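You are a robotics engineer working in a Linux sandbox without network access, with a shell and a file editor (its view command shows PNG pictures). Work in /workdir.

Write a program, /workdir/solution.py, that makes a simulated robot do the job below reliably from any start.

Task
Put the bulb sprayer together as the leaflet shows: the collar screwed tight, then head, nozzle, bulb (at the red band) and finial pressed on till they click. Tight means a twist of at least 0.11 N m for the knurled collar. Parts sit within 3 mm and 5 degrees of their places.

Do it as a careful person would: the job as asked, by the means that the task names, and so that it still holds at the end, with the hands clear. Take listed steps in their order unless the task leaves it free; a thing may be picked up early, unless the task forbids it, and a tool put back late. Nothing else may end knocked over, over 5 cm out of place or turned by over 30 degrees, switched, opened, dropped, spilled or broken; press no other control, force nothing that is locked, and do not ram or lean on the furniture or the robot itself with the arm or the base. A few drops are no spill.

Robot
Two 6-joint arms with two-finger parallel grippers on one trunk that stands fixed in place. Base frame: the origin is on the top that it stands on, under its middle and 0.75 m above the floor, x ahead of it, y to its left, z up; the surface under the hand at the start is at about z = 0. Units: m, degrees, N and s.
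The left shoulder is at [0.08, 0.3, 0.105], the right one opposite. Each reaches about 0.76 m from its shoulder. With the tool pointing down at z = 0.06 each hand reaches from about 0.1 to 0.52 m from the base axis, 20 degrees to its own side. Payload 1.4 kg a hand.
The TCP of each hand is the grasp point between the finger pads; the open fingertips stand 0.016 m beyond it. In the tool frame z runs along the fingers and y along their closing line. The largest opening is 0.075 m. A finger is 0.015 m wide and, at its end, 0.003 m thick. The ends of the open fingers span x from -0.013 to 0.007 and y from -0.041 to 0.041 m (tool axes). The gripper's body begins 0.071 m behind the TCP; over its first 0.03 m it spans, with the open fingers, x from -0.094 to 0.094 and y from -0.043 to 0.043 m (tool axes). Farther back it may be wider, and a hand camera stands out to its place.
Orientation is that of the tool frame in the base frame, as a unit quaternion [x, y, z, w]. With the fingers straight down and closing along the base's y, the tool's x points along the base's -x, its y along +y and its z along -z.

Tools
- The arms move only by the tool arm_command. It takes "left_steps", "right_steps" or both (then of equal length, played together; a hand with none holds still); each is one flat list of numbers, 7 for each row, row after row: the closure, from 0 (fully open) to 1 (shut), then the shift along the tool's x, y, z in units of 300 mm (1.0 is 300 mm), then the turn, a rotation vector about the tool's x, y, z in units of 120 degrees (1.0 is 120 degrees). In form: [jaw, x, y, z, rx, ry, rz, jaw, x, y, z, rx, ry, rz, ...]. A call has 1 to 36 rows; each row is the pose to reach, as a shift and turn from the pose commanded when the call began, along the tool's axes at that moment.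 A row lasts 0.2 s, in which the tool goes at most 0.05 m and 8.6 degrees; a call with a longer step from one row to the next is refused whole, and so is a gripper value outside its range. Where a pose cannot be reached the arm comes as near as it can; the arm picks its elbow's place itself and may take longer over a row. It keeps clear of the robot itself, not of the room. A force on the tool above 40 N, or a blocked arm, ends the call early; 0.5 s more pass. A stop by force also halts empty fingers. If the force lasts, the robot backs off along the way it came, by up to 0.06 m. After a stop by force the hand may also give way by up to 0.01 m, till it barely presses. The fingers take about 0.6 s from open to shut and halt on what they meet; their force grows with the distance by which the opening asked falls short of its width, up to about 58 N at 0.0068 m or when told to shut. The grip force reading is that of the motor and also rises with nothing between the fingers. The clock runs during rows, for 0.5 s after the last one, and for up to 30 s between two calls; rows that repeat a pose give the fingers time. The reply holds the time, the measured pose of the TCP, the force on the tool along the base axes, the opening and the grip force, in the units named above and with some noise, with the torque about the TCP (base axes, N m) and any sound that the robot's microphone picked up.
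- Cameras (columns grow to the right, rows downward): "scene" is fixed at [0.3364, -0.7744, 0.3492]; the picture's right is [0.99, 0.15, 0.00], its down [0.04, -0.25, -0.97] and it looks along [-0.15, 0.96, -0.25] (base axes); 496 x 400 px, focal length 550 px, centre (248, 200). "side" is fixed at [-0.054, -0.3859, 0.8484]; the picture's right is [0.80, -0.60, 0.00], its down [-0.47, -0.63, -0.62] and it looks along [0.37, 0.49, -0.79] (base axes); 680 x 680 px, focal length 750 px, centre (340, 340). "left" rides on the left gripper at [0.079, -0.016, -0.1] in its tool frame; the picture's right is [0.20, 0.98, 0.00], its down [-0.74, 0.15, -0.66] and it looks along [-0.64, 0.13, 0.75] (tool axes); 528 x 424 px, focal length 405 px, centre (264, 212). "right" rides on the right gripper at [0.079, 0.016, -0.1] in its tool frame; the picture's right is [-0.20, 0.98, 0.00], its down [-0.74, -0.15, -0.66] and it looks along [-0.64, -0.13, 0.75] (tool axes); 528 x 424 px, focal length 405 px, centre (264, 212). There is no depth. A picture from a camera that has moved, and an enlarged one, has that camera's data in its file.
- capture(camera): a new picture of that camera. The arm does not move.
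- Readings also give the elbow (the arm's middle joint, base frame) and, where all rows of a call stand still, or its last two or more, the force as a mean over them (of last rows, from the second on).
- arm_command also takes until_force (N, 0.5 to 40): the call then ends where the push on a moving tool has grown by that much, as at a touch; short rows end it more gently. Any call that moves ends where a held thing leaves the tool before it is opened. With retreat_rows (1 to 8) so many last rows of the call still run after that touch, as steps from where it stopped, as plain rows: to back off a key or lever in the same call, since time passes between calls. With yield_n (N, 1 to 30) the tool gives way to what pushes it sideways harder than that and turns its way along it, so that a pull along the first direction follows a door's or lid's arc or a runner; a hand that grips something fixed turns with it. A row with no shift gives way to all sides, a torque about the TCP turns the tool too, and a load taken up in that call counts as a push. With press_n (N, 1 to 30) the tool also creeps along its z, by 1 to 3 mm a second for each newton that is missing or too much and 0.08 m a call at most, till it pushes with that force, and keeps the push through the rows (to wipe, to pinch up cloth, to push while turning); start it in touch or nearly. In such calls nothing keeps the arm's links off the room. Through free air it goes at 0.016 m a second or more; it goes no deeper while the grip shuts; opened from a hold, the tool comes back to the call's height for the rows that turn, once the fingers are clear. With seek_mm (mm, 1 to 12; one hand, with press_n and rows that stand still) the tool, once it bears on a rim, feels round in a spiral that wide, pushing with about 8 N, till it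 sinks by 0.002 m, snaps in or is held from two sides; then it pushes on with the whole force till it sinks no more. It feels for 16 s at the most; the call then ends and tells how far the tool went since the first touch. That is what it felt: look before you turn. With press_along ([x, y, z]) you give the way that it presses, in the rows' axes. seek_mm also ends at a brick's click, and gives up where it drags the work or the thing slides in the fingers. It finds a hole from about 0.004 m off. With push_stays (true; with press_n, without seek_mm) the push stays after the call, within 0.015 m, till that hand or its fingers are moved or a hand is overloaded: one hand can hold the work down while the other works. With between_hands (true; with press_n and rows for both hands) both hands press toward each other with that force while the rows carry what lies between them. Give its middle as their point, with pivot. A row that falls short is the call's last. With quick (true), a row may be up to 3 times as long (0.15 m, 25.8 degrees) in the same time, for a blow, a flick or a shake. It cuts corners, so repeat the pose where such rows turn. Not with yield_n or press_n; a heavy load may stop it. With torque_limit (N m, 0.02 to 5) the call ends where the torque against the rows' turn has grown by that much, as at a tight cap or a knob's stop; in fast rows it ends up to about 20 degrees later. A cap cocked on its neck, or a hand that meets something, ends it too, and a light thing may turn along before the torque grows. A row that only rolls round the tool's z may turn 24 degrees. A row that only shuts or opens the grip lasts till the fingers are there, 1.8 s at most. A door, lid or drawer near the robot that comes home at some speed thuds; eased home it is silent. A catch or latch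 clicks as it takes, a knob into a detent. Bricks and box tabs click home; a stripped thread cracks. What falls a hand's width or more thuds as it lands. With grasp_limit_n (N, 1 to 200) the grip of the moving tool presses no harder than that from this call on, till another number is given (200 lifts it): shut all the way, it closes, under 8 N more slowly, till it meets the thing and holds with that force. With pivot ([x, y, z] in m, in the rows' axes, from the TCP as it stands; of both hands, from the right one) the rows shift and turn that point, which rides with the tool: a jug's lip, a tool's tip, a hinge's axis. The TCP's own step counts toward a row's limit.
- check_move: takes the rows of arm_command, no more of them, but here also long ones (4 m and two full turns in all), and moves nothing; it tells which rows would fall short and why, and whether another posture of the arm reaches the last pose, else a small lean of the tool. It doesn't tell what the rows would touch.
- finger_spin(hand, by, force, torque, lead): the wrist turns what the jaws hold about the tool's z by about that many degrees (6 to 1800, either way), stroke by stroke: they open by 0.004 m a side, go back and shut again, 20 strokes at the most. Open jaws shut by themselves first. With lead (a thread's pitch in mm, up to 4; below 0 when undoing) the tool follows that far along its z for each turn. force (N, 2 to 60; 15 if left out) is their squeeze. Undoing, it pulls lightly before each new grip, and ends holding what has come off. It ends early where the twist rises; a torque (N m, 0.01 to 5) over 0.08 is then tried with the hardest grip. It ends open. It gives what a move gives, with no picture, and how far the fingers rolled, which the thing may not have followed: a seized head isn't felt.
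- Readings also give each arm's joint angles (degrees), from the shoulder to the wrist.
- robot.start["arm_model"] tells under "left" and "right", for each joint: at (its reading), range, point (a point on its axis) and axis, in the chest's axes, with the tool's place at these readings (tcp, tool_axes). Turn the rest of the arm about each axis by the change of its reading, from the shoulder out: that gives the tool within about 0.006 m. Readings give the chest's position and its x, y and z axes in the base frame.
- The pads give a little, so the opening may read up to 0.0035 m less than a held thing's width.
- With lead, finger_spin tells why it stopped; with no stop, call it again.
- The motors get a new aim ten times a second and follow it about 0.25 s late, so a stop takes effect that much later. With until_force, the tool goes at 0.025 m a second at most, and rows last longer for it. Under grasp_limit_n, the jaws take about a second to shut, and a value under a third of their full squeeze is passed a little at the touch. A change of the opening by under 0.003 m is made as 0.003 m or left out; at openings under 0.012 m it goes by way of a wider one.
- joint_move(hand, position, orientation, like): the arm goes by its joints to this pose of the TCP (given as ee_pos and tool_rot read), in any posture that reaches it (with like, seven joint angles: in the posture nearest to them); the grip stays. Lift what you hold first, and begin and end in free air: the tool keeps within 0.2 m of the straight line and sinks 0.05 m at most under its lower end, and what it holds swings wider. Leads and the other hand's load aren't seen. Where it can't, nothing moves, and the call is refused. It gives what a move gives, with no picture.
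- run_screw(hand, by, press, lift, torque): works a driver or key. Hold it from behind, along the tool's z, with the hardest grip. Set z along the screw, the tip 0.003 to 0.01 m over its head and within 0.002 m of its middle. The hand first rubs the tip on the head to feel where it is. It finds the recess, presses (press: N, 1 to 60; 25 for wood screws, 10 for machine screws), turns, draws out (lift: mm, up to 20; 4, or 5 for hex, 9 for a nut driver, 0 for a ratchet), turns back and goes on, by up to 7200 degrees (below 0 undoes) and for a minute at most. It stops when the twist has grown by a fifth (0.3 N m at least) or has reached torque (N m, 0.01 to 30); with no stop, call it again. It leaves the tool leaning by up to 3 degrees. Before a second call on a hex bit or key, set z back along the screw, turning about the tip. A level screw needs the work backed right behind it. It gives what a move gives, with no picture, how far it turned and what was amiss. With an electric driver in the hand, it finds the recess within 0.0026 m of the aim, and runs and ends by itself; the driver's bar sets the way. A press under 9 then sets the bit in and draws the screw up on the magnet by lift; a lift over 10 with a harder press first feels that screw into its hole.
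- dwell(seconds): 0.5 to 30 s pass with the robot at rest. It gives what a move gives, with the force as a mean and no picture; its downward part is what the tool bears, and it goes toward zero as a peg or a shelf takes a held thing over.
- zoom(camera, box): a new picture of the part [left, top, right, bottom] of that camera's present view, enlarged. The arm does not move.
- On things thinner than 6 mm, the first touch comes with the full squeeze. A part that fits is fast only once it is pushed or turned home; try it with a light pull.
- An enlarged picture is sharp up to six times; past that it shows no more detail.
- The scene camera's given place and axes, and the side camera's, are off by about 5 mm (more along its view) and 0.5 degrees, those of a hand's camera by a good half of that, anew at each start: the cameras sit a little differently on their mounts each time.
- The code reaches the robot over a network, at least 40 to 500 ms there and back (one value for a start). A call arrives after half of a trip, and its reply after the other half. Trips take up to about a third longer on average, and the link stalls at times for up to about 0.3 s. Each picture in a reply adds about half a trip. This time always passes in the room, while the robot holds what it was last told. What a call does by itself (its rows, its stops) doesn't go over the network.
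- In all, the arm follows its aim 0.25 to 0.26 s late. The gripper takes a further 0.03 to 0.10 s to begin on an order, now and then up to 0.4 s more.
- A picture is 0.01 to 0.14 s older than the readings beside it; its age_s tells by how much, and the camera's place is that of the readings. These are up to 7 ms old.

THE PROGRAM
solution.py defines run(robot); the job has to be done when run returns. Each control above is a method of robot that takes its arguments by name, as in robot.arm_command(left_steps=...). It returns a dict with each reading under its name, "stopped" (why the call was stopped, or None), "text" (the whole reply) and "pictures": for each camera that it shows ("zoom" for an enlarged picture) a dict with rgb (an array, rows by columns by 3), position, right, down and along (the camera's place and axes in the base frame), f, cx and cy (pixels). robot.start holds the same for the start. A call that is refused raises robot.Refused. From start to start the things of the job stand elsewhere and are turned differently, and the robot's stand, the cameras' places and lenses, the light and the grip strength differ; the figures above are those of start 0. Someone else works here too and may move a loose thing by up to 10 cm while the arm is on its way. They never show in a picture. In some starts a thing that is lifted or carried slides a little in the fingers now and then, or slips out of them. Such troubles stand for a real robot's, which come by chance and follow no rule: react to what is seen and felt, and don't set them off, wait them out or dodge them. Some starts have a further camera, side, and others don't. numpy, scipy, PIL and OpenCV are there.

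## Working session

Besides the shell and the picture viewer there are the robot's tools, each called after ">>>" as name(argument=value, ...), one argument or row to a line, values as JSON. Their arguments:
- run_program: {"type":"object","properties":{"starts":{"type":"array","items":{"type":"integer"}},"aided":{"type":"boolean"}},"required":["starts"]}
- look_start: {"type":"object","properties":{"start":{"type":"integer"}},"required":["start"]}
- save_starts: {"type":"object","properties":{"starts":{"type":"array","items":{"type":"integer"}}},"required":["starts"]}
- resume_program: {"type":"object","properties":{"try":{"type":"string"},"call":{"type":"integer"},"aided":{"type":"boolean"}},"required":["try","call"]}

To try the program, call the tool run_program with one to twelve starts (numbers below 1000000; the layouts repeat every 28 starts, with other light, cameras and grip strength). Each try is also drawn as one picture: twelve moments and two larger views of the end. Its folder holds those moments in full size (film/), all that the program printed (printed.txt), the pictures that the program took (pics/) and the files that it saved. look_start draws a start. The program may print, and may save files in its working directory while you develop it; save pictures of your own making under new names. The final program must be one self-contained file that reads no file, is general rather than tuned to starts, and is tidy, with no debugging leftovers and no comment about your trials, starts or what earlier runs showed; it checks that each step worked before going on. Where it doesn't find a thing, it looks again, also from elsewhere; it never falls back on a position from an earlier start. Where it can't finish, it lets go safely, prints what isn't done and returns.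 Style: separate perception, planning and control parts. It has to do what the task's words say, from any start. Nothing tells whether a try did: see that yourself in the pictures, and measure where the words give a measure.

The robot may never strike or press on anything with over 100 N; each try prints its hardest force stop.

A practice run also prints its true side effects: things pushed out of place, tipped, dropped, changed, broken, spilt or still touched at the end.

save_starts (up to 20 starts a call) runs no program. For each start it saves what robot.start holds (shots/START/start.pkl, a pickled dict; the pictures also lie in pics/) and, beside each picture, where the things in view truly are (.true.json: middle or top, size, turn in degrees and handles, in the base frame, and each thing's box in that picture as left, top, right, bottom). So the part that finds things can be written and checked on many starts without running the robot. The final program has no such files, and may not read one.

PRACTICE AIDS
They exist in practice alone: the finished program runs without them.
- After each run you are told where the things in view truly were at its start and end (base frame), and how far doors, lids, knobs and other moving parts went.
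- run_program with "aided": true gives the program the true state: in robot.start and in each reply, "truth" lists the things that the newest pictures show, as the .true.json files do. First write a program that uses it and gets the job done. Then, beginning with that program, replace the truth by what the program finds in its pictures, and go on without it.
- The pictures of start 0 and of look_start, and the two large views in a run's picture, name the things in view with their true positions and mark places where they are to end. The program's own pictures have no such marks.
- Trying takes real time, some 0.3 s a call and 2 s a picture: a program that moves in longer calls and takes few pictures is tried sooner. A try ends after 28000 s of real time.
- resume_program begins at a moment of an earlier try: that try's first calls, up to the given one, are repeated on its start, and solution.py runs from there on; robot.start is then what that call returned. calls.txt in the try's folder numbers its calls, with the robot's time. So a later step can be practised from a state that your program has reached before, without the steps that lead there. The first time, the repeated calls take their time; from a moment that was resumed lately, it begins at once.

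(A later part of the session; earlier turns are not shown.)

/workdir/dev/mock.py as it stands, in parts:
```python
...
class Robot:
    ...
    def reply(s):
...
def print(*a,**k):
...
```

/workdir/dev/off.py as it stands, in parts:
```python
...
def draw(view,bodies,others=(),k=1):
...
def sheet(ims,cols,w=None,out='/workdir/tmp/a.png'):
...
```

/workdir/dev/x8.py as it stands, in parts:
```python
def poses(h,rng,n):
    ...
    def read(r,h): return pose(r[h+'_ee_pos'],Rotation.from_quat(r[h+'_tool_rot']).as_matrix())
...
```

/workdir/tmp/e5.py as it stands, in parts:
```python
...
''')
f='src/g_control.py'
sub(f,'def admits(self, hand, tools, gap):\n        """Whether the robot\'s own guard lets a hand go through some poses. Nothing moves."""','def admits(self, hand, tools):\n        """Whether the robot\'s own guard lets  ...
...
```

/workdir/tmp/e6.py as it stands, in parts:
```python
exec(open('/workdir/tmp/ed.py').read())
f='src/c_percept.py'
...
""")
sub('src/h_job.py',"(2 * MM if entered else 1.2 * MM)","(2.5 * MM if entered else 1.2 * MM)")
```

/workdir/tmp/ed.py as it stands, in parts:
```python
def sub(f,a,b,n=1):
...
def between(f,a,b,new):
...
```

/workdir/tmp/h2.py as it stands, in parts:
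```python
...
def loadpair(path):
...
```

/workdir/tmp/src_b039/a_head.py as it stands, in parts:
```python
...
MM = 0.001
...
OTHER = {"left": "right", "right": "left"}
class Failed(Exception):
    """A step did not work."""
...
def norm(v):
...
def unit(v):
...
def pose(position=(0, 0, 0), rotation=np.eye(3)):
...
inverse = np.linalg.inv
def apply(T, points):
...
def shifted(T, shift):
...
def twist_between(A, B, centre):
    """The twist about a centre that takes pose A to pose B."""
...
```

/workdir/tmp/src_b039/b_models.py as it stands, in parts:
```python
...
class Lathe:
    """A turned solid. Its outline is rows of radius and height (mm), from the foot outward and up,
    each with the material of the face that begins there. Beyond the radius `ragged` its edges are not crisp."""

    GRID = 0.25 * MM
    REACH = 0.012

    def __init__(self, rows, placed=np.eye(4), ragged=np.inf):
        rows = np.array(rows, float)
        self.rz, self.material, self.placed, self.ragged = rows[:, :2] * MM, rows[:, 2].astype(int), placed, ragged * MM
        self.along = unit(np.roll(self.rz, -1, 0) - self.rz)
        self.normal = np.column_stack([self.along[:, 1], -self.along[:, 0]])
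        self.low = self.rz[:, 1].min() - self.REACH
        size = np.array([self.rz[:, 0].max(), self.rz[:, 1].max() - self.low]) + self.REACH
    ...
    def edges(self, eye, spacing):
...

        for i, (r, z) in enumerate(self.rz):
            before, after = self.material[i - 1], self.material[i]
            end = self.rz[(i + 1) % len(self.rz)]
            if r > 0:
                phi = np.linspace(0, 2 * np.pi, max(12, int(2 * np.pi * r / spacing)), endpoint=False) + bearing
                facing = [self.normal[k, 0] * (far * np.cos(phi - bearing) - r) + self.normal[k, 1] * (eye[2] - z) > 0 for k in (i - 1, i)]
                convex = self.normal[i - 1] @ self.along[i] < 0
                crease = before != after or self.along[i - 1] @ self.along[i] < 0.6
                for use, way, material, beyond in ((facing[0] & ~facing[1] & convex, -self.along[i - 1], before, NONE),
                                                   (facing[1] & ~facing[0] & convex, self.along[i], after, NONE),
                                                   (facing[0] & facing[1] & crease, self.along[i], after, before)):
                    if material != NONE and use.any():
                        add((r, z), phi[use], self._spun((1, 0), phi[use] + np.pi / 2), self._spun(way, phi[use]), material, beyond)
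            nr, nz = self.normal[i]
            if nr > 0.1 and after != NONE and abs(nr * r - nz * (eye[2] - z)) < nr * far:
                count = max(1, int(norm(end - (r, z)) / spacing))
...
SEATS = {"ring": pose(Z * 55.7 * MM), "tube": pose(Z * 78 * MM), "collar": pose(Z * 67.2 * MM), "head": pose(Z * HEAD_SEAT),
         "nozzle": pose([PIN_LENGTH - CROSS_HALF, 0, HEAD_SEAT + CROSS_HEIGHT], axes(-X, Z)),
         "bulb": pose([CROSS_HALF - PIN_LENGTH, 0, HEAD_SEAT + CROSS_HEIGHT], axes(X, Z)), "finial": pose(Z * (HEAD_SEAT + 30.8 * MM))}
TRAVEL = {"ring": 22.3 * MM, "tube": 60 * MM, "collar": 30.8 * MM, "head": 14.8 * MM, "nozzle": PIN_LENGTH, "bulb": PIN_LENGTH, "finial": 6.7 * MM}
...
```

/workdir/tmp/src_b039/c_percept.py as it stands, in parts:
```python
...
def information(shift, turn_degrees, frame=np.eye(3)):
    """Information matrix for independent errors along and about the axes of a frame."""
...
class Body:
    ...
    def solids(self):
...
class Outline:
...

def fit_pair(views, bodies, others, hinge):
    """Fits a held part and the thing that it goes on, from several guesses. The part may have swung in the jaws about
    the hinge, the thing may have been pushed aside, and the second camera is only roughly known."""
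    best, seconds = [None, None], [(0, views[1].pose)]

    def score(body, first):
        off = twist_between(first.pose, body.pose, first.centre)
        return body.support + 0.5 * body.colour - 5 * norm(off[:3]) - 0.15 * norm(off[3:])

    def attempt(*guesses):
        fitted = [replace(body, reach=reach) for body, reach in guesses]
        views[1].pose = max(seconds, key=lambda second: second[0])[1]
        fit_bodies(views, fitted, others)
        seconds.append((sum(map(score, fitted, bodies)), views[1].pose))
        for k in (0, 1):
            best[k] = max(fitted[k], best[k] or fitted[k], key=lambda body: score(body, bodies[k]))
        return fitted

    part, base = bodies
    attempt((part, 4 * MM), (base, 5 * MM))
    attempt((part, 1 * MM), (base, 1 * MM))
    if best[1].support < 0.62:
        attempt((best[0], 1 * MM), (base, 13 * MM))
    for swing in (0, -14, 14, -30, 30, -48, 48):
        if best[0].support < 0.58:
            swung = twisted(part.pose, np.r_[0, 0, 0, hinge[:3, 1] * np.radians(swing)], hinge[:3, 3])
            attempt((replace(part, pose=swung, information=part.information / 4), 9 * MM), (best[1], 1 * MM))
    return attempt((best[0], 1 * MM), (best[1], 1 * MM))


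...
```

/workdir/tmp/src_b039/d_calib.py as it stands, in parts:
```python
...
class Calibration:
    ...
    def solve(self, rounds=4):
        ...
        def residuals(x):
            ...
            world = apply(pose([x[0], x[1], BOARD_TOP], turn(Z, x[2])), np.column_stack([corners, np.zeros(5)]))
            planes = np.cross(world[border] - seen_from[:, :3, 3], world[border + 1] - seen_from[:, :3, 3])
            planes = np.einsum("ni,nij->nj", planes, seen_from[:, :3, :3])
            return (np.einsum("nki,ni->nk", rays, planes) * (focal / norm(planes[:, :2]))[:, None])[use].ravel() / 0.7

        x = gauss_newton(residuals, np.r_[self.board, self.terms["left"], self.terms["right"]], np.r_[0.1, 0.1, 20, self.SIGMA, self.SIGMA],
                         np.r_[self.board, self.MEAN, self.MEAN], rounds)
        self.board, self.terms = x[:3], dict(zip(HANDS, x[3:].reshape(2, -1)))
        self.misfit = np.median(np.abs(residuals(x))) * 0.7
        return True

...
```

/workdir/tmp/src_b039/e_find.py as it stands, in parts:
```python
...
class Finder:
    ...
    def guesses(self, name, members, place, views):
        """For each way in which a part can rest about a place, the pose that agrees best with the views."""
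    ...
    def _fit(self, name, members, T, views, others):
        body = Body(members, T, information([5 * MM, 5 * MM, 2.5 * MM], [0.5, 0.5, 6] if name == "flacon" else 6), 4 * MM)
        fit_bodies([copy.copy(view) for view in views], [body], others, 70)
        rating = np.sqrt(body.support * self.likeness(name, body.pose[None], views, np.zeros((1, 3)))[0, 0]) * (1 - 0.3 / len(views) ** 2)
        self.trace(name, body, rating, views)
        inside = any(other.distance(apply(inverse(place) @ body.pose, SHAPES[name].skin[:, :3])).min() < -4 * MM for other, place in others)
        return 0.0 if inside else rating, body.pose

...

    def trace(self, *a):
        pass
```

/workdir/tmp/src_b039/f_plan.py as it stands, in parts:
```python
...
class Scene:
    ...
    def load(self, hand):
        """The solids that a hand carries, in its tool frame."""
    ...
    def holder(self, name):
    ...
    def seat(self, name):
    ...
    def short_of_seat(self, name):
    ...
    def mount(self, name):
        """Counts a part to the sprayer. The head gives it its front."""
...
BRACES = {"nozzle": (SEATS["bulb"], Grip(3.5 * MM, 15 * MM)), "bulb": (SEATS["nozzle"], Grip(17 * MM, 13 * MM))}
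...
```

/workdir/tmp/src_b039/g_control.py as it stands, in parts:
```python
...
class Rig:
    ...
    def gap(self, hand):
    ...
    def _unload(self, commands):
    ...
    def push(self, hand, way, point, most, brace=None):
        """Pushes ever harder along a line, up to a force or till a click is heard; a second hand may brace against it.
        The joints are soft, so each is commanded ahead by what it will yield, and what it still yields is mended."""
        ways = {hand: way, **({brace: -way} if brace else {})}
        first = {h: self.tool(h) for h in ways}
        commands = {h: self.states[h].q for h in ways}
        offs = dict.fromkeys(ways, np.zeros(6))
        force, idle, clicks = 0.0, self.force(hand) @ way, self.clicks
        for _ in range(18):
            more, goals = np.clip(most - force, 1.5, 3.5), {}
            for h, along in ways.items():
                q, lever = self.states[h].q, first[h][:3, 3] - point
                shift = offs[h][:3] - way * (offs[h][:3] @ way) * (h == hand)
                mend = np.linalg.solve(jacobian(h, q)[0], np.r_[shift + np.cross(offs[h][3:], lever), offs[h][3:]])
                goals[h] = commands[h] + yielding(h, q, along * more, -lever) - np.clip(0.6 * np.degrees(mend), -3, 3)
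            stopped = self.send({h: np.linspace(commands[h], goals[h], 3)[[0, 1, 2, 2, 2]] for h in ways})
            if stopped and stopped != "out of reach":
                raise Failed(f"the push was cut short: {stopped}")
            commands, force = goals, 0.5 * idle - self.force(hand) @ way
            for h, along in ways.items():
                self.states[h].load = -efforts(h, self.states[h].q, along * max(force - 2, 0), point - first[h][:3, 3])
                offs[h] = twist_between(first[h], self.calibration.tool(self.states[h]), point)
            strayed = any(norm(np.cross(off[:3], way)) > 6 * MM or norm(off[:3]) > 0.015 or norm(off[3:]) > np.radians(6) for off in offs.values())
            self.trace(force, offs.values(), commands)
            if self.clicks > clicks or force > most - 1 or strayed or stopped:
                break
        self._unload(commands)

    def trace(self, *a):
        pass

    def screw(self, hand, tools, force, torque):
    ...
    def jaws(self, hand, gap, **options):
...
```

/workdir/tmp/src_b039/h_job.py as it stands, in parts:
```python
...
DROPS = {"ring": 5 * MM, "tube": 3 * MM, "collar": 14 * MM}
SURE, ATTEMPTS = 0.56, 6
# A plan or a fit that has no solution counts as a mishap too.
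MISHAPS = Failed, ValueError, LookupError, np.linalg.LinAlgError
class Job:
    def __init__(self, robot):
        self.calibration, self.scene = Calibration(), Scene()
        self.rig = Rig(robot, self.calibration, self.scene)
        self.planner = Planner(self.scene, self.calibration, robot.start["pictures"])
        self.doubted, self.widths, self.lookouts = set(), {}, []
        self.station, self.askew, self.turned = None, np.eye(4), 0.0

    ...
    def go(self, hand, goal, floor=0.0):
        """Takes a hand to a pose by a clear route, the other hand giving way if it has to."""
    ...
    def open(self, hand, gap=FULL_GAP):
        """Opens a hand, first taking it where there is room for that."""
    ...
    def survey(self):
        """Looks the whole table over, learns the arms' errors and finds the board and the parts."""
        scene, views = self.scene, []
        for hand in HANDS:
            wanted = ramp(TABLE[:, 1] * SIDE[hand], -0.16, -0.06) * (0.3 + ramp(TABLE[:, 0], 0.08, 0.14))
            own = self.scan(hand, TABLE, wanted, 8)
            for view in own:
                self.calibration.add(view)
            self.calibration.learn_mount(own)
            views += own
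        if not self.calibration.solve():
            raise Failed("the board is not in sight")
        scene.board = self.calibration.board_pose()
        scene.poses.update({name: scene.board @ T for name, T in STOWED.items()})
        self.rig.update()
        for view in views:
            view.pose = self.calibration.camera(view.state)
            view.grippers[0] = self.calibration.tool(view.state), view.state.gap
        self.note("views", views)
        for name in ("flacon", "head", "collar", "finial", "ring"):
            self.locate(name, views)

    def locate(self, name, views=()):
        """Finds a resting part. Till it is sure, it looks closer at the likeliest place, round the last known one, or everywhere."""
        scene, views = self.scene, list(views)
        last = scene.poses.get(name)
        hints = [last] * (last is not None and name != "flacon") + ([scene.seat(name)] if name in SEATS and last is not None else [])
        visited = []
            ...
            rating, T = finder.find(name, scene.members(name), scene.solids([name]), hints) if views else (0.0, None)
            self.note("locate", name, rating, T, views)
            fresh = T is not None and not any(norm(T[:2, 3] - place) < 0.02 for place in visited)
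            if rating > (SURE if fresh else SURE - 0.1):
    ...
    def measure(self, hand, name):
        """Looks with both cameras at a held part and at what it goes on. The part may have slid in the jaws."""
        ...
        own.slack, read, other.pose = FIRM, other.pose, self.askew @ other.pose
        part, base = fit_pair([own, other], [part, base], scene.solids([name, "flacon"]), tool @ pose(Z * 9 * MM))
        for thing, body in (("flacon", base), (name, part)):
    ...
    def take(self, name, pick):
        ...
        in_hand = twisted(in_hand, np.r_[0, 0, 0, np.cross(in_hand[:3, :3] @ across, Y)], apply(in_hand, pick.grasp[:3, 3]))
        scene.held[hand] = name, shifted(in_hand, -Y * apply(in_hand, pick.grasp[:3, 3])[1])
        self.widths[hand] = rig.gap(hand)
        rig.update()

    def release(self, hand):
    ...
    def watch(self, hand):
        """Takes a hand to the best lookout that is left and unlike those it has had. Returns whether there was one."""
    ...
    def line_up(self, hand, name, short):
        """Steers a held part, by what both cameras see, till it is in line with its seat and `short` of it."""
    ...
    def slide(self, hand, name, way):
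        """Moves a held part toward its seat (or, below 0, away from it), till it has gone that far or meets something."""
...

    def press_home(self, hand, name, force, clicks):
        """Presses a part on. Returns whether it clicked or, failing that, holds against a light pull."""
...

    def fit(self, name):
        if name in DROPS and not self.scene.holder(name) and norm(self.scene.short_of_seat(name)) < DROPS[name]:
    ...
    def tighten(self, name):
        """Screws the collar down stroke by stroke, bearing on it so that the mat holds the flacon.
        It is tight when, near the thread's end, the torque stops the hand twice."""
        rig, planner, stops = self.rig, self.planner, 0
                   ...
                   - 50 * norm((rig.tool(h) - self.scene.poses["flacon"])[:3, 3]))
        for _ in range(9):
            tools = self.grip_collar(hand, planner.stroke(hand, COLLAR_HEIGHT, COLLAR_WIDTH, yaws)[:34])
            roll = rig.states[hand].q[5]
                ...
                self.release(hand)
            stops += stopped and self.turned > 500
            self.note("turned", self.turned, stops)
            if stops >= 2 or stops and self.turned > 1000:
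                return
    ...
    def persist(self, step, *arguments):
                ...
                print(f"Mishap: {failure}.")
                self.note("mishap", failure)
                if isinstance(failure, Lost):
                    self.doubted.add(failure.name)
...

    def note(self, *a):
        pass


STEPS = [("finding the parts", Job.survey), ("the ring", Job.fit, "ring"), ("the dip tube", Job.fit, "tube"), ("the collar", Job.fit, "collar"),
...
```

```bash
cd /workdir; python3 - <<'E'
exec(open('tmp/ed.py').read())
between('src/h_job.py','    def press_home(self','    def fit(self, name):','''    def drops_home(self, hand, name):
        """Whether a part is held so near to its seat that it may be let go."""
        self.measure(hand, name)
        off = self.scene.short_of_seat(name)
        return off[2] < DROPS[name] and norm(off[:2]) < 3 * MM

    def clicks_home(self, hand, name, force, clicks):
        """Presses a part on, and returns whether it clicked or is in as far as the hardest push takes it.
        One that goes on from above is only nudged till it has entered, as it would swing in the jaws."""
        scene, rig = self.scene, self.rig
        for _ in range(2):
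            if rig.clicks > clicks:
                break
            self.measure(hand, name)
            off = scene.short_of_seat(name)
            entered = off[2] < TRAVEL[name] / 2
            if norm(off[:2]) > (2.5 * MM if entered else 1.2 * MM):
                break
            most = force if entered or name in BRACES else NUDGE
            reached = rig.push(hand, -scene.seat(name)[:3, 2], scene.poses[name][:3, 3], most, scene.holder("flacon"))
            if most > NUDGE:
                return rig.clicks > clicks or off[2] < 2.5 * MM and reached > PUSHES[-1] - 1
        return rig.clicks > clicks

    def put_on(self, hand, name):
        """Guides a part that is before its seat on to it, and lets go."""
        scene, clicks, short = self.scene, self.rig.clicks, TRAVEL[name] + 2.5 * MM
        for force in PUSHES:
            self.measure(hand, name)
            self.line_up(hand, name, short)
            self.slide(hand, name, scene.short_of_seat(name)[2] + 0.5 * MM)
            if self.drops_home(hand, name) if name in DROPS else self.clicks_home(hand, name, force, clicks):
                self.release(hand)
                if scene.holder("flacon"):
                    self.release(OTHER[hand])
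                scene.mount(name)
                return
            short = min(scene.short_of_seat(name)[2] + 3 * MM, TRAVEL[name] + 2.5 * MM)
            if name not in BRACES:
                self.watch(OTHER[hand])
        raise Failed(f"the {name} does not go on")

''')
sub('src/h_job.py','SURE, ATTEMPTS = 0.56, 6\n','NUDGE, PUSHES = 8, (30, 33, 36)\nSURE, ATTEMPTS = 0.56, 6\n')
sub('src/g_control.py','''            if stopped and stopped != "out of reach":
                raise''','''            if self.reply["stopped"]:
                if self.clicks > clicks:
                    return force
                raise''')
sub('src/g_control.py','''            self.trace(force, offs.values(), commands)
''','')
sub('src/g_control.py','''        self._unload(commands)

    def trace(self, *a):
        pass
''','''        self._unload(commands)
        return force
''')
sub('src/g_control.py','''The joints are soft, so each is commanded ahead by what it will yield, and what it still yields is mended."""''','''The joints are soft, so each is commanded ahead by what it will yield, and what it still yields is mended.
        Returns the force that it came to."""''')
# tightening: two stops in a row
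sub('src/h_job.py','''            stops += stopped and self.turned > 500
            self.note("turned", self.turned, stops)
''','''            stops = stops + 1 if stopped and self.turned > 500 else 0
''')
sub('src/h_job.py','the torque stops the hand twice."""','the torque stops the hand twice running."""')
sub('src/h_job.py','for _ in range(9):\n            tools = self.grip_collar','for _ in range(10):\n            tools = self.grip_collar')
# hooks out
sub('src/h_job.py','        self.note("views", views)\n','')
sub('src/h_job.py','            self.note("locate", name, rating, T, views)\n','')
sub('src/h_job.py','                self.note("mishap", failure)\n','')
sub('src/h_job.py','''
    def note(self, *a):
        pass
''','')
sub('src/e_find.py','        self.trace(name, body, rating, views)\n','')
sub('src/e_find.py','''
    def trace(self, *a):
        pass
''','')
sub('src/d_calib.py','        self.misfit = np.median(np.abs(residuals(x))) * 0.7\n','')
E
grep -n "note\|trace(\|misfit" src/*.py
cat > tmp/q7.py <<'E'
exec(open('/workdir/tmp/h2.py').read().split("if __name__")[0])
import itertools
variants=sys.argv[1].split(',')
src=open('/workdir/src/b_models.py').read()
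for run in sorted(glob.glob('/workdir/runs/039_*'))[int(sys.argv[2])::2]:
    fs=[f for f in sorted(glob.glob(run+'/pair*.pkl')) if pickle.load(open(f,'rb'))['bodies'][0]['members'][0][0]=='finial']
    for f in (fs if len(fs)<5 else [fs[k] for k in (0,1,2,4,5,9,12,13)if k<len(fs)]):
        out=[]
        for var in variants:
            V,B,O,H,n=loadpair(f)
            Lathe.CREASE=0.65 if 'c' in var else 0.6
            if 'l' in var: B[0].information=information([2.5*MM,1.5*MM,2.5*MM],[3,4,3],H[:3,:3])
            p,b=fit_pair(V,B,O,H); S=b.pose@SEATS[n]; a=inverse(H)@p.pose
            out.append('%s %s sk%.0f s%.2f'%(var,np.round(apply(inverse(S),p.pose[:3,3])*1000,1),np.degrees(a[1,2]),p.support))
        print(run[-3:],f[-7:-4],' | '.join(out),flush=True)
E
sed -i 's/self.along\[i - 1\] @ self.along\[i\] < 0.6$/self.along[i - 1] @ self.along[i] < self.CREASE/; s/    REACH = 0.012/    REACH = 0.012\n    CREASE = 0.6/' src/b_models.py; head -5 dev/off.py | cut -c1-200
(timeout 200 python3 tmp/q7.py o,l,lc 0 > tmp/q7a.txt 2>&1 &) ; timeout 200 python3 tmp/q7.py o,l,lc 1 > tmp/q7b.txt 2>&1; sleep 5; cat tmp/q7a.txt tmp/q7b.txt
```

```text
src/c_percept.py:308:    return np.sqrt(np.trace(spread) - 0.8 * axis @ spread @ axis)
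# offline helpers
import os,sys,glob,pickle,json,time
os.environ.setdefault('OPENBLAS_NUM_THREADS','1')
for f in sorted(glob.glob('/workdir/src/[a-z]_*.py')): exec(compile(open(f).read(),f,'exec'))
np.set_printoptions(precision=4,suppress=True,linewidth=170)
102 342 o [ 6.3  2.  14.2] sk-0 s0.89 | l [ 6.   1.6 14.7] sk-1 s0.91 | lc [ 6.3  2.  14.2] sk-1 s0.79
102 347 o [-0.3 -0.1  8.8] sk-1 s0.87 | l [-0.3 -0.1  8.8] sk-1 s0.87 | lc [-0.3 -0.2  8.8] sk-1 s0.81
102 350 o [ 0.3 -0.5  6.3] sk-0 s0.89 | l [ 0.3 -0.5  6.3] sk-0 s0.89 | lc [ 0.3 -0.6  6.3] sk-1 s0.80
102 358 o [-0.3 -0.   1.3] sk-0 s0.89 | l [-0.3 -0.   1.3] sk-0 s0.89 | lc [-0.3 -0.1  1.3] sk-1 s0.84
106 395 o [ 5.  -4.7 13.1] sk-1 s0.76 | l [ 5.  -4.7 13. ] sk-1 s0.74 | lc [ 5.  -4.7 13. ] sk-1 s0.74
106 404 o [-1.1 -0.4  8.3] sk-1 s0.74 | l [-1.1 -0.4  8.3] sk-1 s0.74 | lc [-1.1 -0.3  8.3] sk-1 s0.76
106 407 o [0.2 0.2 8.2] sk-1 s0.75 | l [0.2 0.2 8.2] sk-1 s0.75 | lc [0.2 0.2 8.2] sk-1 s0.76
106 417 o [0.3 0.3 1.4] sk-1 s0.81 | l [0.3 0.3 1.4] sk-1 s0.80 | lc [0.3 0.4 1.4] sk-1 s0.79
111 356 o [ 9.9  5.  14.3] sk-2 s0.48 | l [ 9.7  4.8 14.5] sk-3 s0.74 | lc [ 9.7  4.8 14.5] sk-3 s0.72
111 361 o [-1.1  0.4 14.7] sk-3 s0.77 | l [-1.2  0.4 14.7] sk-3 s0.81 | lc [-1.2  0.4 14.7] sk-3 s0.83
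111 368 o [-0.2  0.4  8.6] sk-3 s0.83 | l [-0.2  0.4  8.6] sk-3 s0.84 | lc [-0.1  0.4  8.6] sk-3 s0.84
111 371 o [-0.1  0.3  1.3] sk-3 s0.92 | l [-0.1  0.3  1.3] sk-3 s0.92 | lc [-0.1  0.3  1.3] sk-3 s0.92
t96 326 o [ 5.7  1.3 12.1] sk-1 s0.75 | l [ 5.7  1.4 12.1] sk-1 s0.75 | lc [ 5.7  1.4 12.1] sk-1 s0.75
t96 331 o [-0.3  0.8  9.4] sk-1 s0.76 | l [-0.4  0.6  9.2] sk-1 s0.78 | lc [-0.1  0.9  9.6] sk-1 s0.76
t96 334 o [0.1 0.3 8.7] sk-1 s0.80 | l [0.  0.1 8.4] sk-1 s0.78 | lc [0.2 0.3 8.7] sk-1 s0.78
t96 337 o [ 0.3 -0.3  1. ] sk-0 s0.68 | l [ 0.3 -0.3  1. ] sk-0 s0.67 | lc [ 0.3 -0.3  1. ] sk-0 s0.66
104 404 o [4.8 1.  9.9] sk0 s0.81 | l [4.8 1.  9.9] sk0 s0.82 | lc [4.8 1.  9.9] sk0 s0.81
104 410 o [ 0.7 -0.8  8.9] sk-0 s0.85 | l [ 0.7 -0.8  8.9] sk-0 s0.85 | lc [ 0.7 -0.8  8.9] sk0 s0.85
104 413 o [ 0.3 -0.3 11.1] sk0 s0.85 | l [ 0.3 -0.3 11.1] sk0 s0.84 | lc [ 0.3 -0.3 11.1] sk0 s0.85
104 416 o [0.4 0.1 1. ] sk-0 s0.84 | l [0.4 0.1 1. ] sk-0 s0.84 | lc [0.4 0.1 1. ] sk-0 s0.82
110 432 o [ 2.8 -4.3 12.1] sk1 s0.86 | l [ 2.8 -4.2 12.1] sk1 s0.85 | lc [ 2.8 -4.2 12.1] sk1 s0.85
110 439 o [-0.4 -0.2  9.8] sk1 s0.93 | l [-0.4 -0.2  9.8] sk1 s0.93 | lc [-0.4 -0.2  9.8] sk1 s0.93
110 442 o [-0.2  0.5  1.2] sk2 s0.84 | l [-0.2  0.5  1.2] sk2 s0.83 | lc [-0.2  0.5  1.3] sk2 s0.85
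t91 337 o [ 7.6 -0.6 12.3] sk-0 s0.80 | l [ 7.6 -0.6 12.2] sk-0 s0.79 | lc [ 7.6 -0.6 12.2] sk-0 s0.78
t91 343 o [ 0.7 -0.2  9. ] sk-0 s0.80 | l [ 0.7 -0.2  9. ] sk-0 s0.80 | lc [ 0.8 -0.2  8.9] sk-0 s0.80
t91 346 o [ 0.3 -0.1  8.7] sk-0 s0.80 | l [ 0.3 -0.1  8.7] sk-0 s0.80 | lc [ 0.3 -0.2  8.7] sk-0 s0.79
t91 349 o [-0.1 -0.6  1. ] sk-0 s0.81 | l [-0.1 -0.6  1. ] sk-0 s0.81 | lc [-0.1 -0.6  1. ] sk-0 s0.80
t97 449 o [ 4.7 -3.5 15.6] sk0 s0.65 | l [ 4.3 -2.7 15.3] sk0 s0.54 | lc [ 4.7 -3.6 15.6] sk-0 s0.66
t97 455 o [-0.8  0.5 10.5] sk0 s0.41 | l [-1.2  0.2  9.8] sk0 s0.65 | lc [-0.3 -0.5 10.4] sk0 s0.66
t97 460 o [3.7 3.9 7.2] sk-0 s0.42 | l [1.7 1.9 8. ] sk-3 s0.47 | lc [4.6 4.8 7. ] sk1 s0.51
t97 469 o [0.4 0.  8.5] sk1 s0.71 | l [ 0.3 -0.   8.6] sk1 s0.73 | lc [ 0.3 -0.   8.6] sk2 s0.68
t97 472 o [-0.4 -0.7  6.3] sk1 s0.70 | l [-0.9 -1.2  6.3] sk-1 s0.64 | lc [-0.8 -1.1  6.5] sk0 s0.65
t97 491 o [0.4 0.1 8.8] sk0 s0.71 | l [0.5 0.1 8.9] sk0 s0.69 | lc [0.4 0.1 8.8] sk0 s0.74
t97 507 o [0.8 0.4 8.7] sk-0 s0.76 | l [0.8 0.4 8.7] sk-0 s0.75 | lc [0.8 0.4 8.7] sk-0 s0.76
t97 513 o [ 0.2 -0.3  7. ] sk-0 s0.74 | l [ 0.2 -0.2  7. ] sk-0 s0.74 | lc [ 0.3 -0.3  6.9] sk-0 s0.77
```

```bash
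cd /workdir; python3 - <<'E'
import cv2,numpy as np
fs=['039_start97/pair449','039_start97/pair455','039_start102/pair342','039_start102/pair350','039_start97/fit151_finial','039_start102/fit089_finial']
ims=[cv2.imread('runs/'+f+'.jpg') for f in fs]
ims=[cv2.resize(i,(int(362*i.shape[1]/i.shape[0]),362)) for i in ims]
ims=[np.pad(i,((0,0),(0,905-i.shape[1]),(0,0))) for i in ims]
cv2.imwrite('tmp/v1.png',np.vstack([np.hstack(ims[k:k+2]) for k in (0,2,4)]))
E
```

```text
(no output)
```

View /workdir/tmp/v1.png

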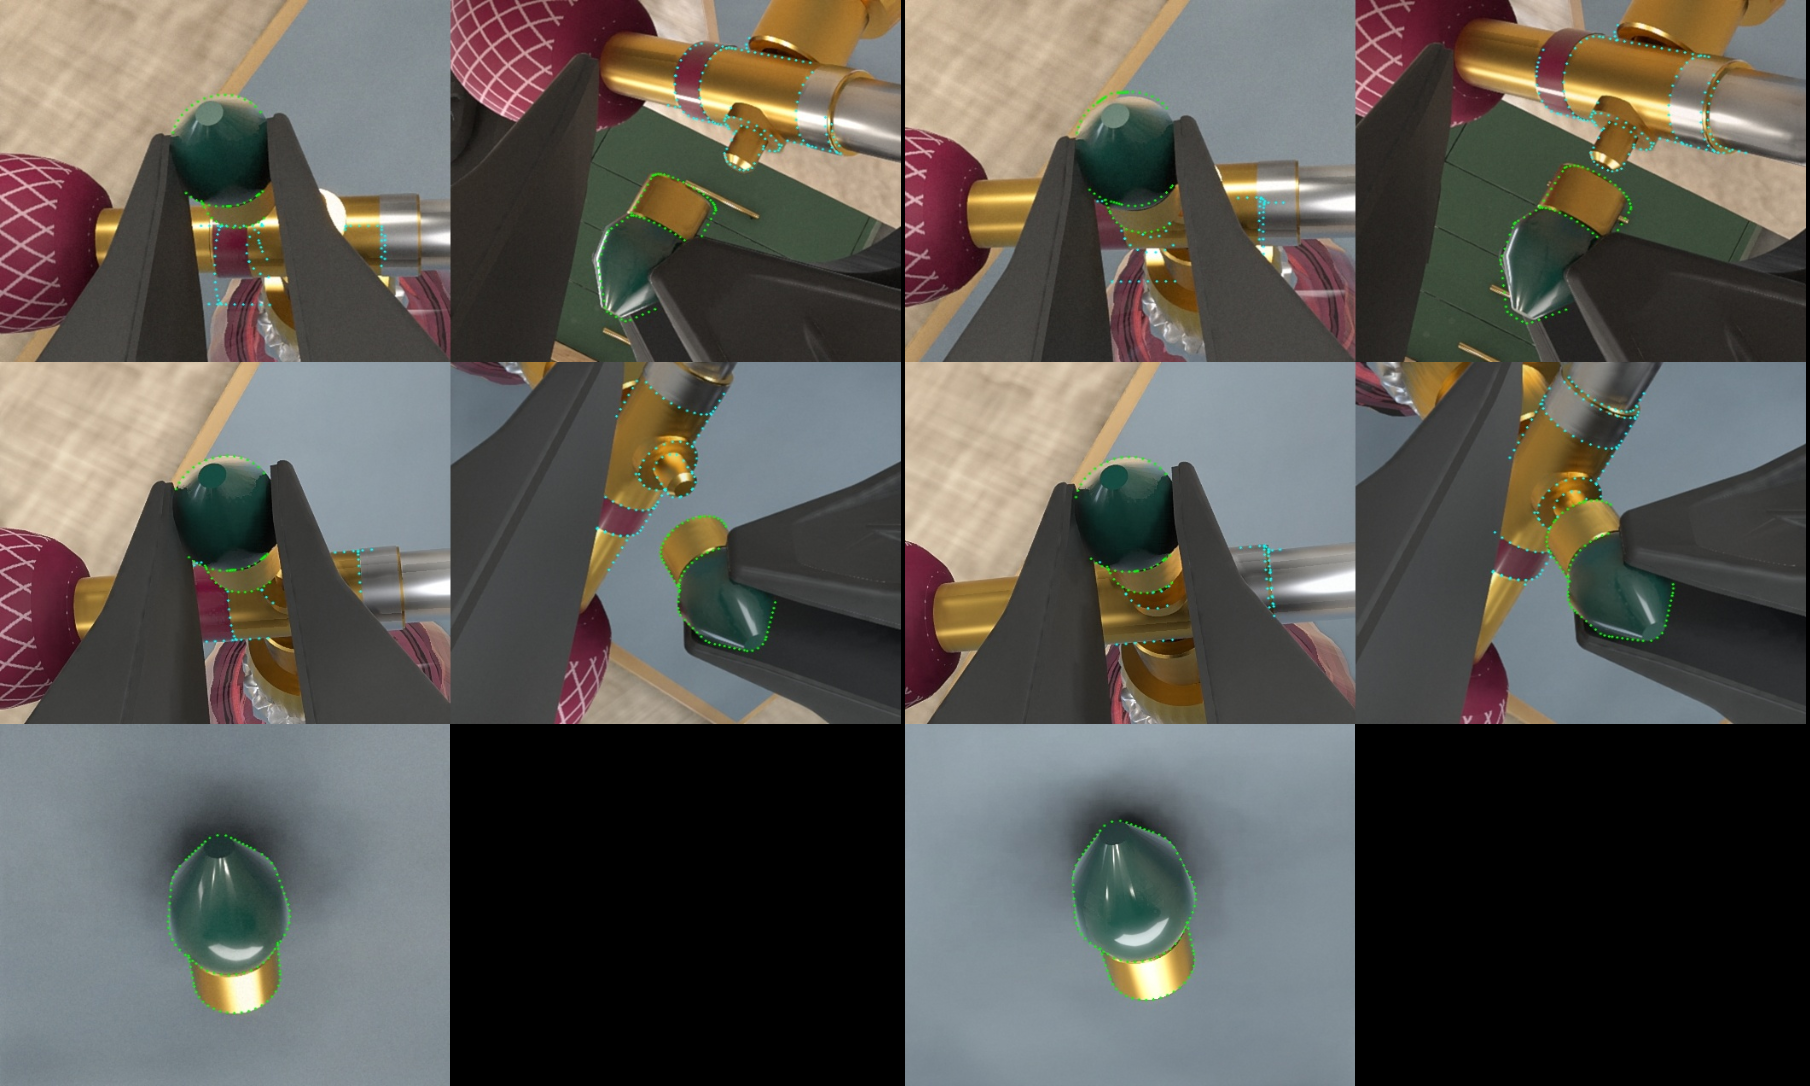

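```bash
cd /workdir; cat > tmp/q8.py <<'E'
exec(open('/workdir/tmp/h2.py').read().split("if __name__")[0])
run='/workdir/runs/'+sys.argv[2]
fs=[f for f in sorted(glob.glob(run+'/pair*.pkl')) if pickle.load(open(f,'rb'))['bodies'][0]['members'][0][0]=='finial'][:int(sys.argv[3])]
for var in sys.argv[1].split(','):
    ih=None; ims=[]
    for f in fs:
        V,B,O,H,n=loadpair(f)
        Lathe.CREASE=0.65 if 'c' in var else 0.6
        if ih is not None: B[0].pose=H@ih
        if 'l' in var: B[0].information=information([2.5*MM,1.5*MM,2.5*MM],[3,4,3],H[:3,:3])
        p,b=fit_pair(V,B,O,H); S=b.pose@SEATS[n]; ih=inverse(H)@p.pose
        print(var,f[-7:-4],'off',np.round(apply(inverse(S),p.pose[:3,3])*1000,1),'ih',np.round(ih[:3,3]*1000,1),'%.1f %.1f'%(np.degrees(np.arctan2(ih[0,2],-ih[2,2])),np.degrees(ih[1,2])),'s%.2f c%.2f'%(p.support,p.colour),'ray z %.2f'%unit(p.centre-V[1].pose[:3,3])[2],flush=True)
        ims.append(np.hstack([draw(v,[p,b],O) for v in V]))
    sheet([cv2.resize(i,None,fx=0.8,fy=0.8,interpolation=cv2.INTER_AREA) for i in ims[:6]],2,out='/workdir/tmp/v_%s.png'%var)
E
(timeout 200 python3 tmp/q8.py o,l 039_start97 9 > tmp/q7a.txt 2>&1 &) ; timeout 200 python3 tmp/q8.py c,lc 039_start97 9 > tmp/q7b.txt 2>&1; sleep 3; cat tmp/q7a.txt tmp/q7b.txt
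```

```text
o 449 off [ 4.7 -3.5 15.6] ih [-11.4   0.   11.2] 64.7 0.2 s0.65 c0.57 ray z -0.26
o 455 off [-0.8  0.5 10.5] ih [-11.4   0.1  10.5] 70.0 0.1 s0.41 c0.53 ray z -0.26
o 460 off [3.7 3.9 7.2] ih [-13.8  -1.    9.3] 65.1 -0.3 s0.42 c0.57 ray z -0.25
o 465 off [3.4 2.7 9.6] ih [-14.8  -1.1   8.6] 65.5 0.1 s0.62 c0.57 ray z -0.26
o 469 off [0.4 0.  8.5] ih [-14.7  -0.9   9.4] 66.0 0.7 s0.71 c0.56 ray z -0.26
o 472 off [-0.4 -0.7  6.3] ih [-14.9  -0.4  10.5] 65.2 0.6 s0.70 c0.60 ray z -0.25
o 479 off [-0.6 -1.1  5.8] ih [-15.8  -0.1  12.3] 61.1 0.4 s0.57 c0.55 ray z -0.26
o 484 off [-1.   2.4  8.1] ih [-16.    1.1  11.3] 64.7 0.5 s0.75 c0.59 ray z -0.66
o 488 off [ 0.6 -0.8 10.2] ih [-14.7   0.9  10.1] 64.5 0.3 s0.73 c0.62 ray z -0.67
l 449 off [ 4.3 -2.7 15.3] ih [-11.4   0.   11.2] 65.0 0.4 s0.54 c0.58 ray z -0.25
l 455 off [-1.2  0.3  9.8] ih [-11.3   0.1  10.8] 65.4 0.4 s0.67 c0.57 ray z -0.26
l 460 off [0.5 0.7 8.2] ih [-11.6  -0.1  11.3] 65.2 0.6 s0.63 c0.58 ray z -0.26
l 465 off [-1.4 -2.6 11.7] ih [-11.6  -0.2  11. ] 66.2 1.3 s0.60 c0.56 ray z -0.26
l 469 off [-1.3 -1.8  9.5] ih [-11.7   1.   10.2] 67.6 3.2 s0.54 c0.56 ray z -0.26
l 472 off [-1.8 -2.2  7.3] ih [-11.8   1.   10.2] 68.6 3.5 s0.59 c0.57 ray z -0.26
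l 479 off [-0.8 -1.3  6.6] ih [-13.2   0.4  12.1] 67.2 3.9 s0.56 c0.56 ray z -0.27
l 484 off [ 0.6 -0.1 10.7] ih [-12.8  -0.1  12.7] 65.6 -0.0 s0.80 c0.65 ray z -0.66
l 488 off [ 1.8 -3.1 12.4] ih [-11.6   0.1  11.1] 65.6 0.2 s0.93 c0.64 ray z -0.67
c 449 off [ 4.7 -3.5 15.7] ih [-11.5   0.   11.3] 65.0 -0.1 s0.66 c0.57 ray z -0.25
c 455 off [-0.4 -0.5 10.5] ih [-11.1   0.1  10.6] 65.4 0.1 s0.67 c0.55 ray z -0.26
c 460 off [2.5 2.6 7.7] ih [-11.7   0.   11.2] 65.7 -0.1 s0.56 c0.57 ray z -0.26
c 465 off [ 0.2 -0.9 10.9] ih [-11.6   0.2  11.1] 65.7 -0.4 s0.65 c0.53 ray z -0.26
c 469 off [1.5 2.3 7.9] ih [-15.2  -2.2   8.1] 68.8 -1.1 s0.45 c0.57 ray z -0.26
c 472 off [0.7 0.5 5.9] ih [-14.8  -1.9   8.3] 65.8 -0.0 s0.68 c0.56 ray z -0.26
c 479 off [1.1 1.  5.4] ih [-15.6  -1.9  11.1] 65.8 0.6 s0.65 c0.57 ray z -0.26
c 484 off [ 0.6 -0.1 10.8] ih [-13.   -0.1  12.9] 65.5 -0.0 s0.78 c0.65 ray z -0.66
c 488 off [ 1.8 -3.1 12.4] ih [-11.7   0.   11.3] 65.7 -0.1 s0.90 c0.63 ray z -0.66
lc 449 off [ 4.7 -3.6 15.6] ih [-11.4   0.1  11.2] 64.9 -0.1 s0.66 c0.57 ray z -0.26
lc 455 off [-0.3 -0.5 10.4] ih [-11.1   0.1  10.6] 65.3 0.1 s0.67 c0.55 ray z -0.26
lc 460 off [2.5 2.7 7.8] ih [-11.8   0.1  11.2] 66.0 -0.3 s0.56 c0.58 ray z -0.26
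lc 465 off [ 0.2 -0.9 10.9] ih [-11.6   0.2  11.1] 65.7 -0.5 s0.65 c0.53 ray z -0.26
lc 469 off [-1.3 -0.5  8.4] ih [-14.4   1.    9.4] 63.3 -2.8 s0.52 c0.56 ray z -0.26
lc 472 off [-3.6 -2.7  5.9] ih [-13.8   2.9  11.2] 57.4 -9.8 s0.55 c0.57 ray z -0.26
lc 479 off [-1.4 -0.4  5.1] ih [-14.1   1.1  12.8] 58.1 -7.5 s0.45 c0.60 ray z -0.27
lc 484 off [-2.1  3.1  7.6] ih [-16.6   2.2  11. ] 68.6 -9.1 s0.54 c0.64 ray z -0.66
lc 488 off [-0.5  0.7  9.5] ih [-15.9   1.8   8.9] 70.3 -7.5 s0.52 c0.66 ray z -0.67
```

```bash
cd /workdir; python3 - <<'E'
exec(open('tmp/ed.py').read())
sub('src/c_percept.py','''def fit_pair(views, bodies, others, hinge):
    """Fits a held part and the thing that it goes on, from several guesses. The part may have swung in the jaws about
    the hinge, the thing may have been pushed aside, and the second camera is only roughly known."""''','''def fit_pair(views, bodies, others, hinge, as_taken):
    """Fits a held part and the thing that it goes on, from several guesses. The part may lie as it was taken or have swung
    in the jaws about the hinge, the thing may have been pushed aside, and the second camera is only roughly known."""''')
sub('src/c_percept.py','''    if best[1].support < 0.62:
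''','''    if norm(twist_between(best[0].pose, as_taken, part.centre)[:3]) > 1 * MM:
        attempt((replace(part, pose=as_taken), 1 * MM), (best[1], 1 * MM))
    if best[1].support < 0.62:
''')
sub('src/h_job.py','''scene.solids([name, "flacon"]), tool @ pose(Z * 9 * MM))''','''scene.solids([name, "flacon"]), tool @ pose(Z * 9 * MM), tool @ self.taken[hand])''')
sub('src/h_job.py','''        scene.held[hand] = name, shifted(in_hand, -Y * apply(in_hand, pick.grasp[:3, 3])[1])
        self.widths[hand] = rig.gap(hand)
''','''        self.taken[hand], self.widths[hand] = shifted(in_hand, -Y * apply(in_hand, pick.grasp[:3, 3])[1]), rig.gap(hand)
        scene.held[hand] = name, self.taken[hand]
''')
sub('src/h_job.py','''self.doubted, self.widths, self.lookouts = set(), {}, []''','''self.doubted, self.taken, self.widths, self.lookouts = set(), {}, {}, []''')
sub('tmp/q8.py','''        if ih is not None''','''        if ih is None: nom=inverse(H)@B[0].pose
        if ih is not None''')
sub('tmp/q8.py','fit_pair(V,B,O,H)','fit_pair(V,B,O,H,H@nom)')
E
(timeout 200 python3 tmp/q8.py o 039_start97 22 > tmp/q7a.txt 2>&1 &) ; timeout 200 python3 tmp/q8.py c 039_start97 22 > tmp/q7b.txt 2>&1; sleep 3; cat tmp/q7a.txt tmp/q7b.txt
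```

```text
o 449 off [ 4.7 -3.5 15.6] ih [-11.4   0.   11.2] 64.7 0.2 s0.65 c0.57 ray z -0.26
o 455 off [-0.8  0.5 10.5] ih [-11.4   0.1  10.5] 70.0 0.1 s0.41 c0.53 ray z -0.26
o 460 off [2.5 1.1 8.3] ih [-11.6   0.   11.1] 66.0 0.1 s0.59 c0.54 ray z -0.26
o 465 off [-1.6 -2.8 11.7] ih [-11.7   0.   11.2] 66.0 0.0 s0.65 c0.54 ray z -0.26
o 469 off [-0.9 -1.4  9. ] ih [-11.9   0.6  10.7] 66.3 0.3 s0.59 c0.56 ray z -0.26
o 472 off [-1.9 -2.3  7. ] ih [-12.3   1.1  10.7] 66.4 0.7 s0.61 c0.57 ray z -0.26
o 479 off [-0.4 -0.7  6.1] ih [-11.8   0.1  11.5] 65.6 0.2 s0.91 c0.56 ray z -0.28
o 484 off [ 0.6 -0.1 10.8] ih [-12.4   0.   12.2] 65.5 0.0 s0.82 c0.65 ray z -0.66
o 488 off [ 1.8 -3.1 12.4] ih [-11.6   0.1  11.2] 65.6 0.2 s0.93 c0.64 ray z -0.67
o 491 off [ 1.8 -2.1 11.3] ih [-11.1   0.1  10.7] 64.9 0.2 s0.89 c0.62 ray z -0.67
o 494 off [ 1.8 -2.6  7. ] ih [-10.8   0.1  10.3] 65.1 0.0 s0.88 c0.61 ray z -0.66
o 501 off [ 1.3 -2.   7. ] ih [-10.9   0.2  10.4] 65.2 -0.1 s0.87 c0.62 ray z -0.66
o 507 off [ 1.  -2.2 11.4] ih [-10.8   0.2  10.3] 65.1 -0.1 s0.93 c0.73 ray z -0.70
o 513 off [ 0.5 -3.2 10. ] ih [-10.9   0.2  10.5] 65.0 -0.1 s0.91 c0.72 ray z -0.70
o 516 off [ 0.6 -3.5  6.9] ih [-10.8   0.2  10.2] 65.3 -0.3 s0.86 c0.70 ray z -0.70
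o 533 off [-0.5 -2.6 16.5] ih [-9.1  1.6  9.5] 67.8 -1.1 s0.48 c0.78 ray z -0.79
o 537 off [0.9 1.3 9.2] ih [-11.3   1.    8.7] 66.7 -4.6 s0.39 c0.77 ray z -0.79
o 542 off [-2.3 -0.9 11.7] ih [-8.4  2.4  8.9] 66.3 -9.1 s0.78 c0.82 ray z -0.79
o 551 off [ 0.3 -1.   8. ] ih [-8.8  2.4  9.3] 66.2 -9.3 s0.79 c0.83 ray z -0.79
o 556 off [-0.8  0.2 12.3] ih [-8.6  2.3  9.2] 66.2 -9.4 s0.76 c0.82 ray z -0.79
o 559 off [-0.6  0.   1.7] ih [-9.   2.4  9.5] 66.4 -9.3 s0.72 c0.83 ray z -0.79
c 449 off [ 4.7 -3.5 15.7] ih [-11.5   0.   11.3] 65.0 -0.1 s0.66 c0.57 ray z -0.25
c 455 off [-0.4 -0.5 10.5] ih [-11.1   0.1  10.6] 65.4 0.1 s0.67 c0.55 ray z -0.26
c 460 off [2.5 2.6 7.7] ih [-11.7   0.   11.2] 65.7 -0.1 s0.56 c0.57 ray z -0.26
c 465 off [ 0.2 -0.9 10.9] ih [-11.6   0.2  11.1] 65.7 -0.4 s0.65 c0.53 ray z -0.26
c 469 off [1.5 2.3 7.9] ih [-15.2  -2.2   8.1] 68.8 -1.1 s0.45 c0.57 ray z -0.26
c 472 off [0.7 0.5 5.9] ih [-14.9  -1.9   8.3] 65.9 -0.0 s0.67 c0.56 ray z -0.26
c 479 off [1.2 1.  5.4] ih [-15.6  -1.9  11.2] 65.8 0.7 s0.64 c0.57 ray z -0.26
c 484 off [ 0.6 -0.1 10.7] ih [-12.7  -0.1  12.5] 65.6 -0.1 s0.80 c0.65 ray z -0.66
c 488 off [ 1.8 -3.1 12.4] ih [-11.5   0.1  11.1] 65.6 -0.1 s0.91 c0.63 ray z -0.67
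c 491 off [ 1.8 -2.  11.2] ih [-11.1   0.1  10.7] 65.3 -0.0 s0.90 c0.62 ray z -0.67
c 494 off [ 1.8 -2.6  7. ] ih [-10.8   0.1  10.3] 65.2 -0.0 s0.89 c0.61 ray z -0.66
c 501 off [ 1.3 -2.   7. ] ih [-10.9   0.1  10.4] 65.3 -0.2 s0.88 c0.62 ray z -0.66
c 507 off [ 1.1 -2.2 11.3] ih [-10.8   0.2  10.3] 65.1 -0.1 s0.94 c0.73 ray z -0.69
c 513 off [ 0.6 -3.2 10. ] ih [-10.8   0.2  10.4] 65.1 -0.2 s0.91 c0.72 ray z -0.70
c 516 off [ 0.6 -3.5  6.9] ih [-10.8   0.2  10.2] 65.4 -0.3 s0.84 c0.70 ray z -0.70
c 533 off [ 1.1 -3.3 15.9] ih [-9.   0.2 10.3] 64.1 -1.1 s0.49 c0.77 ray z -0.79
c 537 off [ 2.2 -0.3 11.2] ih [-8.9 -0.1  9.7] 66.0 -1.2 s0.53 c0.77 ray z -0.79
c 542 off [ 0.1 -0.5 11.5] ih [-8.5 -0.   8.6] 67.4 -1.2 s0.53 c0.80 ray z -0.79
c 551 off [ 2.6 -0.6  7.9] ih [-8.9 -0.   9.2] 67.1 -1.3 s0.52 c0.81 ray z -0.79
c 556 off [ 1.7  0.7 12.1] ih [-8.7 -0.1  9. ] 67.2 -1.3 s0.51 c0.78 ray z -0.79
c 559 off [1.8 0.5 1.6] ih [-9.  -0.   9.2] 67.2 -1.3 s0.52 c0.82 ray z -0.79
```

```bash
cd /workdir; cat > tmp/q9.py <<'E'
import glob,pickle,numpy as np,sys
exec(open('/workdir/dev/off.py').read())
for run in sorted(glob.glob('/workdir/runs/039_*')+glob.glob('/workdir/runs/037_*')):
    last=None; out=[]
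    for f in sorted(glob.glob(run+'/pair*.pkl')):
        d=pickle.load(open(f,'rb')); n=d['bodies'][0]['members'][0][0]
        r=unit(d['bodies'][0]['centre']-d['views'][1]['pose'][:3,3]); e=int(round(-np.degrees(np.arcsin(r[2]))))
        if n in('nozzle','bulb'): continue
        if n!=last: out.append([n,e,0])
        out[-1][2]+=1; last=n
    print(run[-8:],' '.join('%s %d(x%d)'%tuple(o) for o in out))
E
timeout 100 python3 tmp/q9.py
```

```text
_start58 ring 15(x3) tube 10(x3) collar 19(x3) head 20(x3) finial 44(x4)
_start59 ring 18(x4) tube 24(x3) collar 10(x3) head 22(x4)
_start62 ring 12(x6) tube 14(x4) collar 16(x3) head 31(x4) finial 37(x8)
_start72 ring 17(x10) tube 32(x7) collar 11(x4) head 30(x3) finial 35(x4)
_start73 ring 10(x10) tube 23(x3) collar 10(x3) head 22(x3) finial 12(x5)
_start78 ring 13(x6) tube 32(x3) collar 19(x3) head 27(x4) finial 43(x13)
_start79 ring 18(x6) tube 14(x3) collar 12(x3) head 22(x3) finial 40(x3)
_start82 ring 11(x8) tube 14(x4) collar 17(x3) head 21(x3) finial 24(x17)
start102 ring 16(x4) tube 16(x3) collar 12(x3) head 16(x4) finial 40(x4)
start104 ring 12(x6) tube 22(x3) collar 15(x8) head 24(x4) finial 52(x4)
start106 ring 12(x9) tube 23(x4) collar 10(x3) head 22(x4) finial 46(x5)
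start110 ring 41(x4) tube 33(x4) collar 14(x9) head 12(x3) finial 13(x3)
start111 ring 33(x5) tube 10(x4) collar 10(x6) head 24(x4) finial 16(x4)
_start91 ring 11(x3) tube 16(x5) collar 16(x4) head 30(x3) finial 52(x4)
_start96 ring 16(x3) tube 20(x4) collar 12(x3) head 11(x4) finial 51(x4)
_start97 ring 12(x14) tube 42(x4) collar 10(x5) head 15(x3) finial 14(x21)
```

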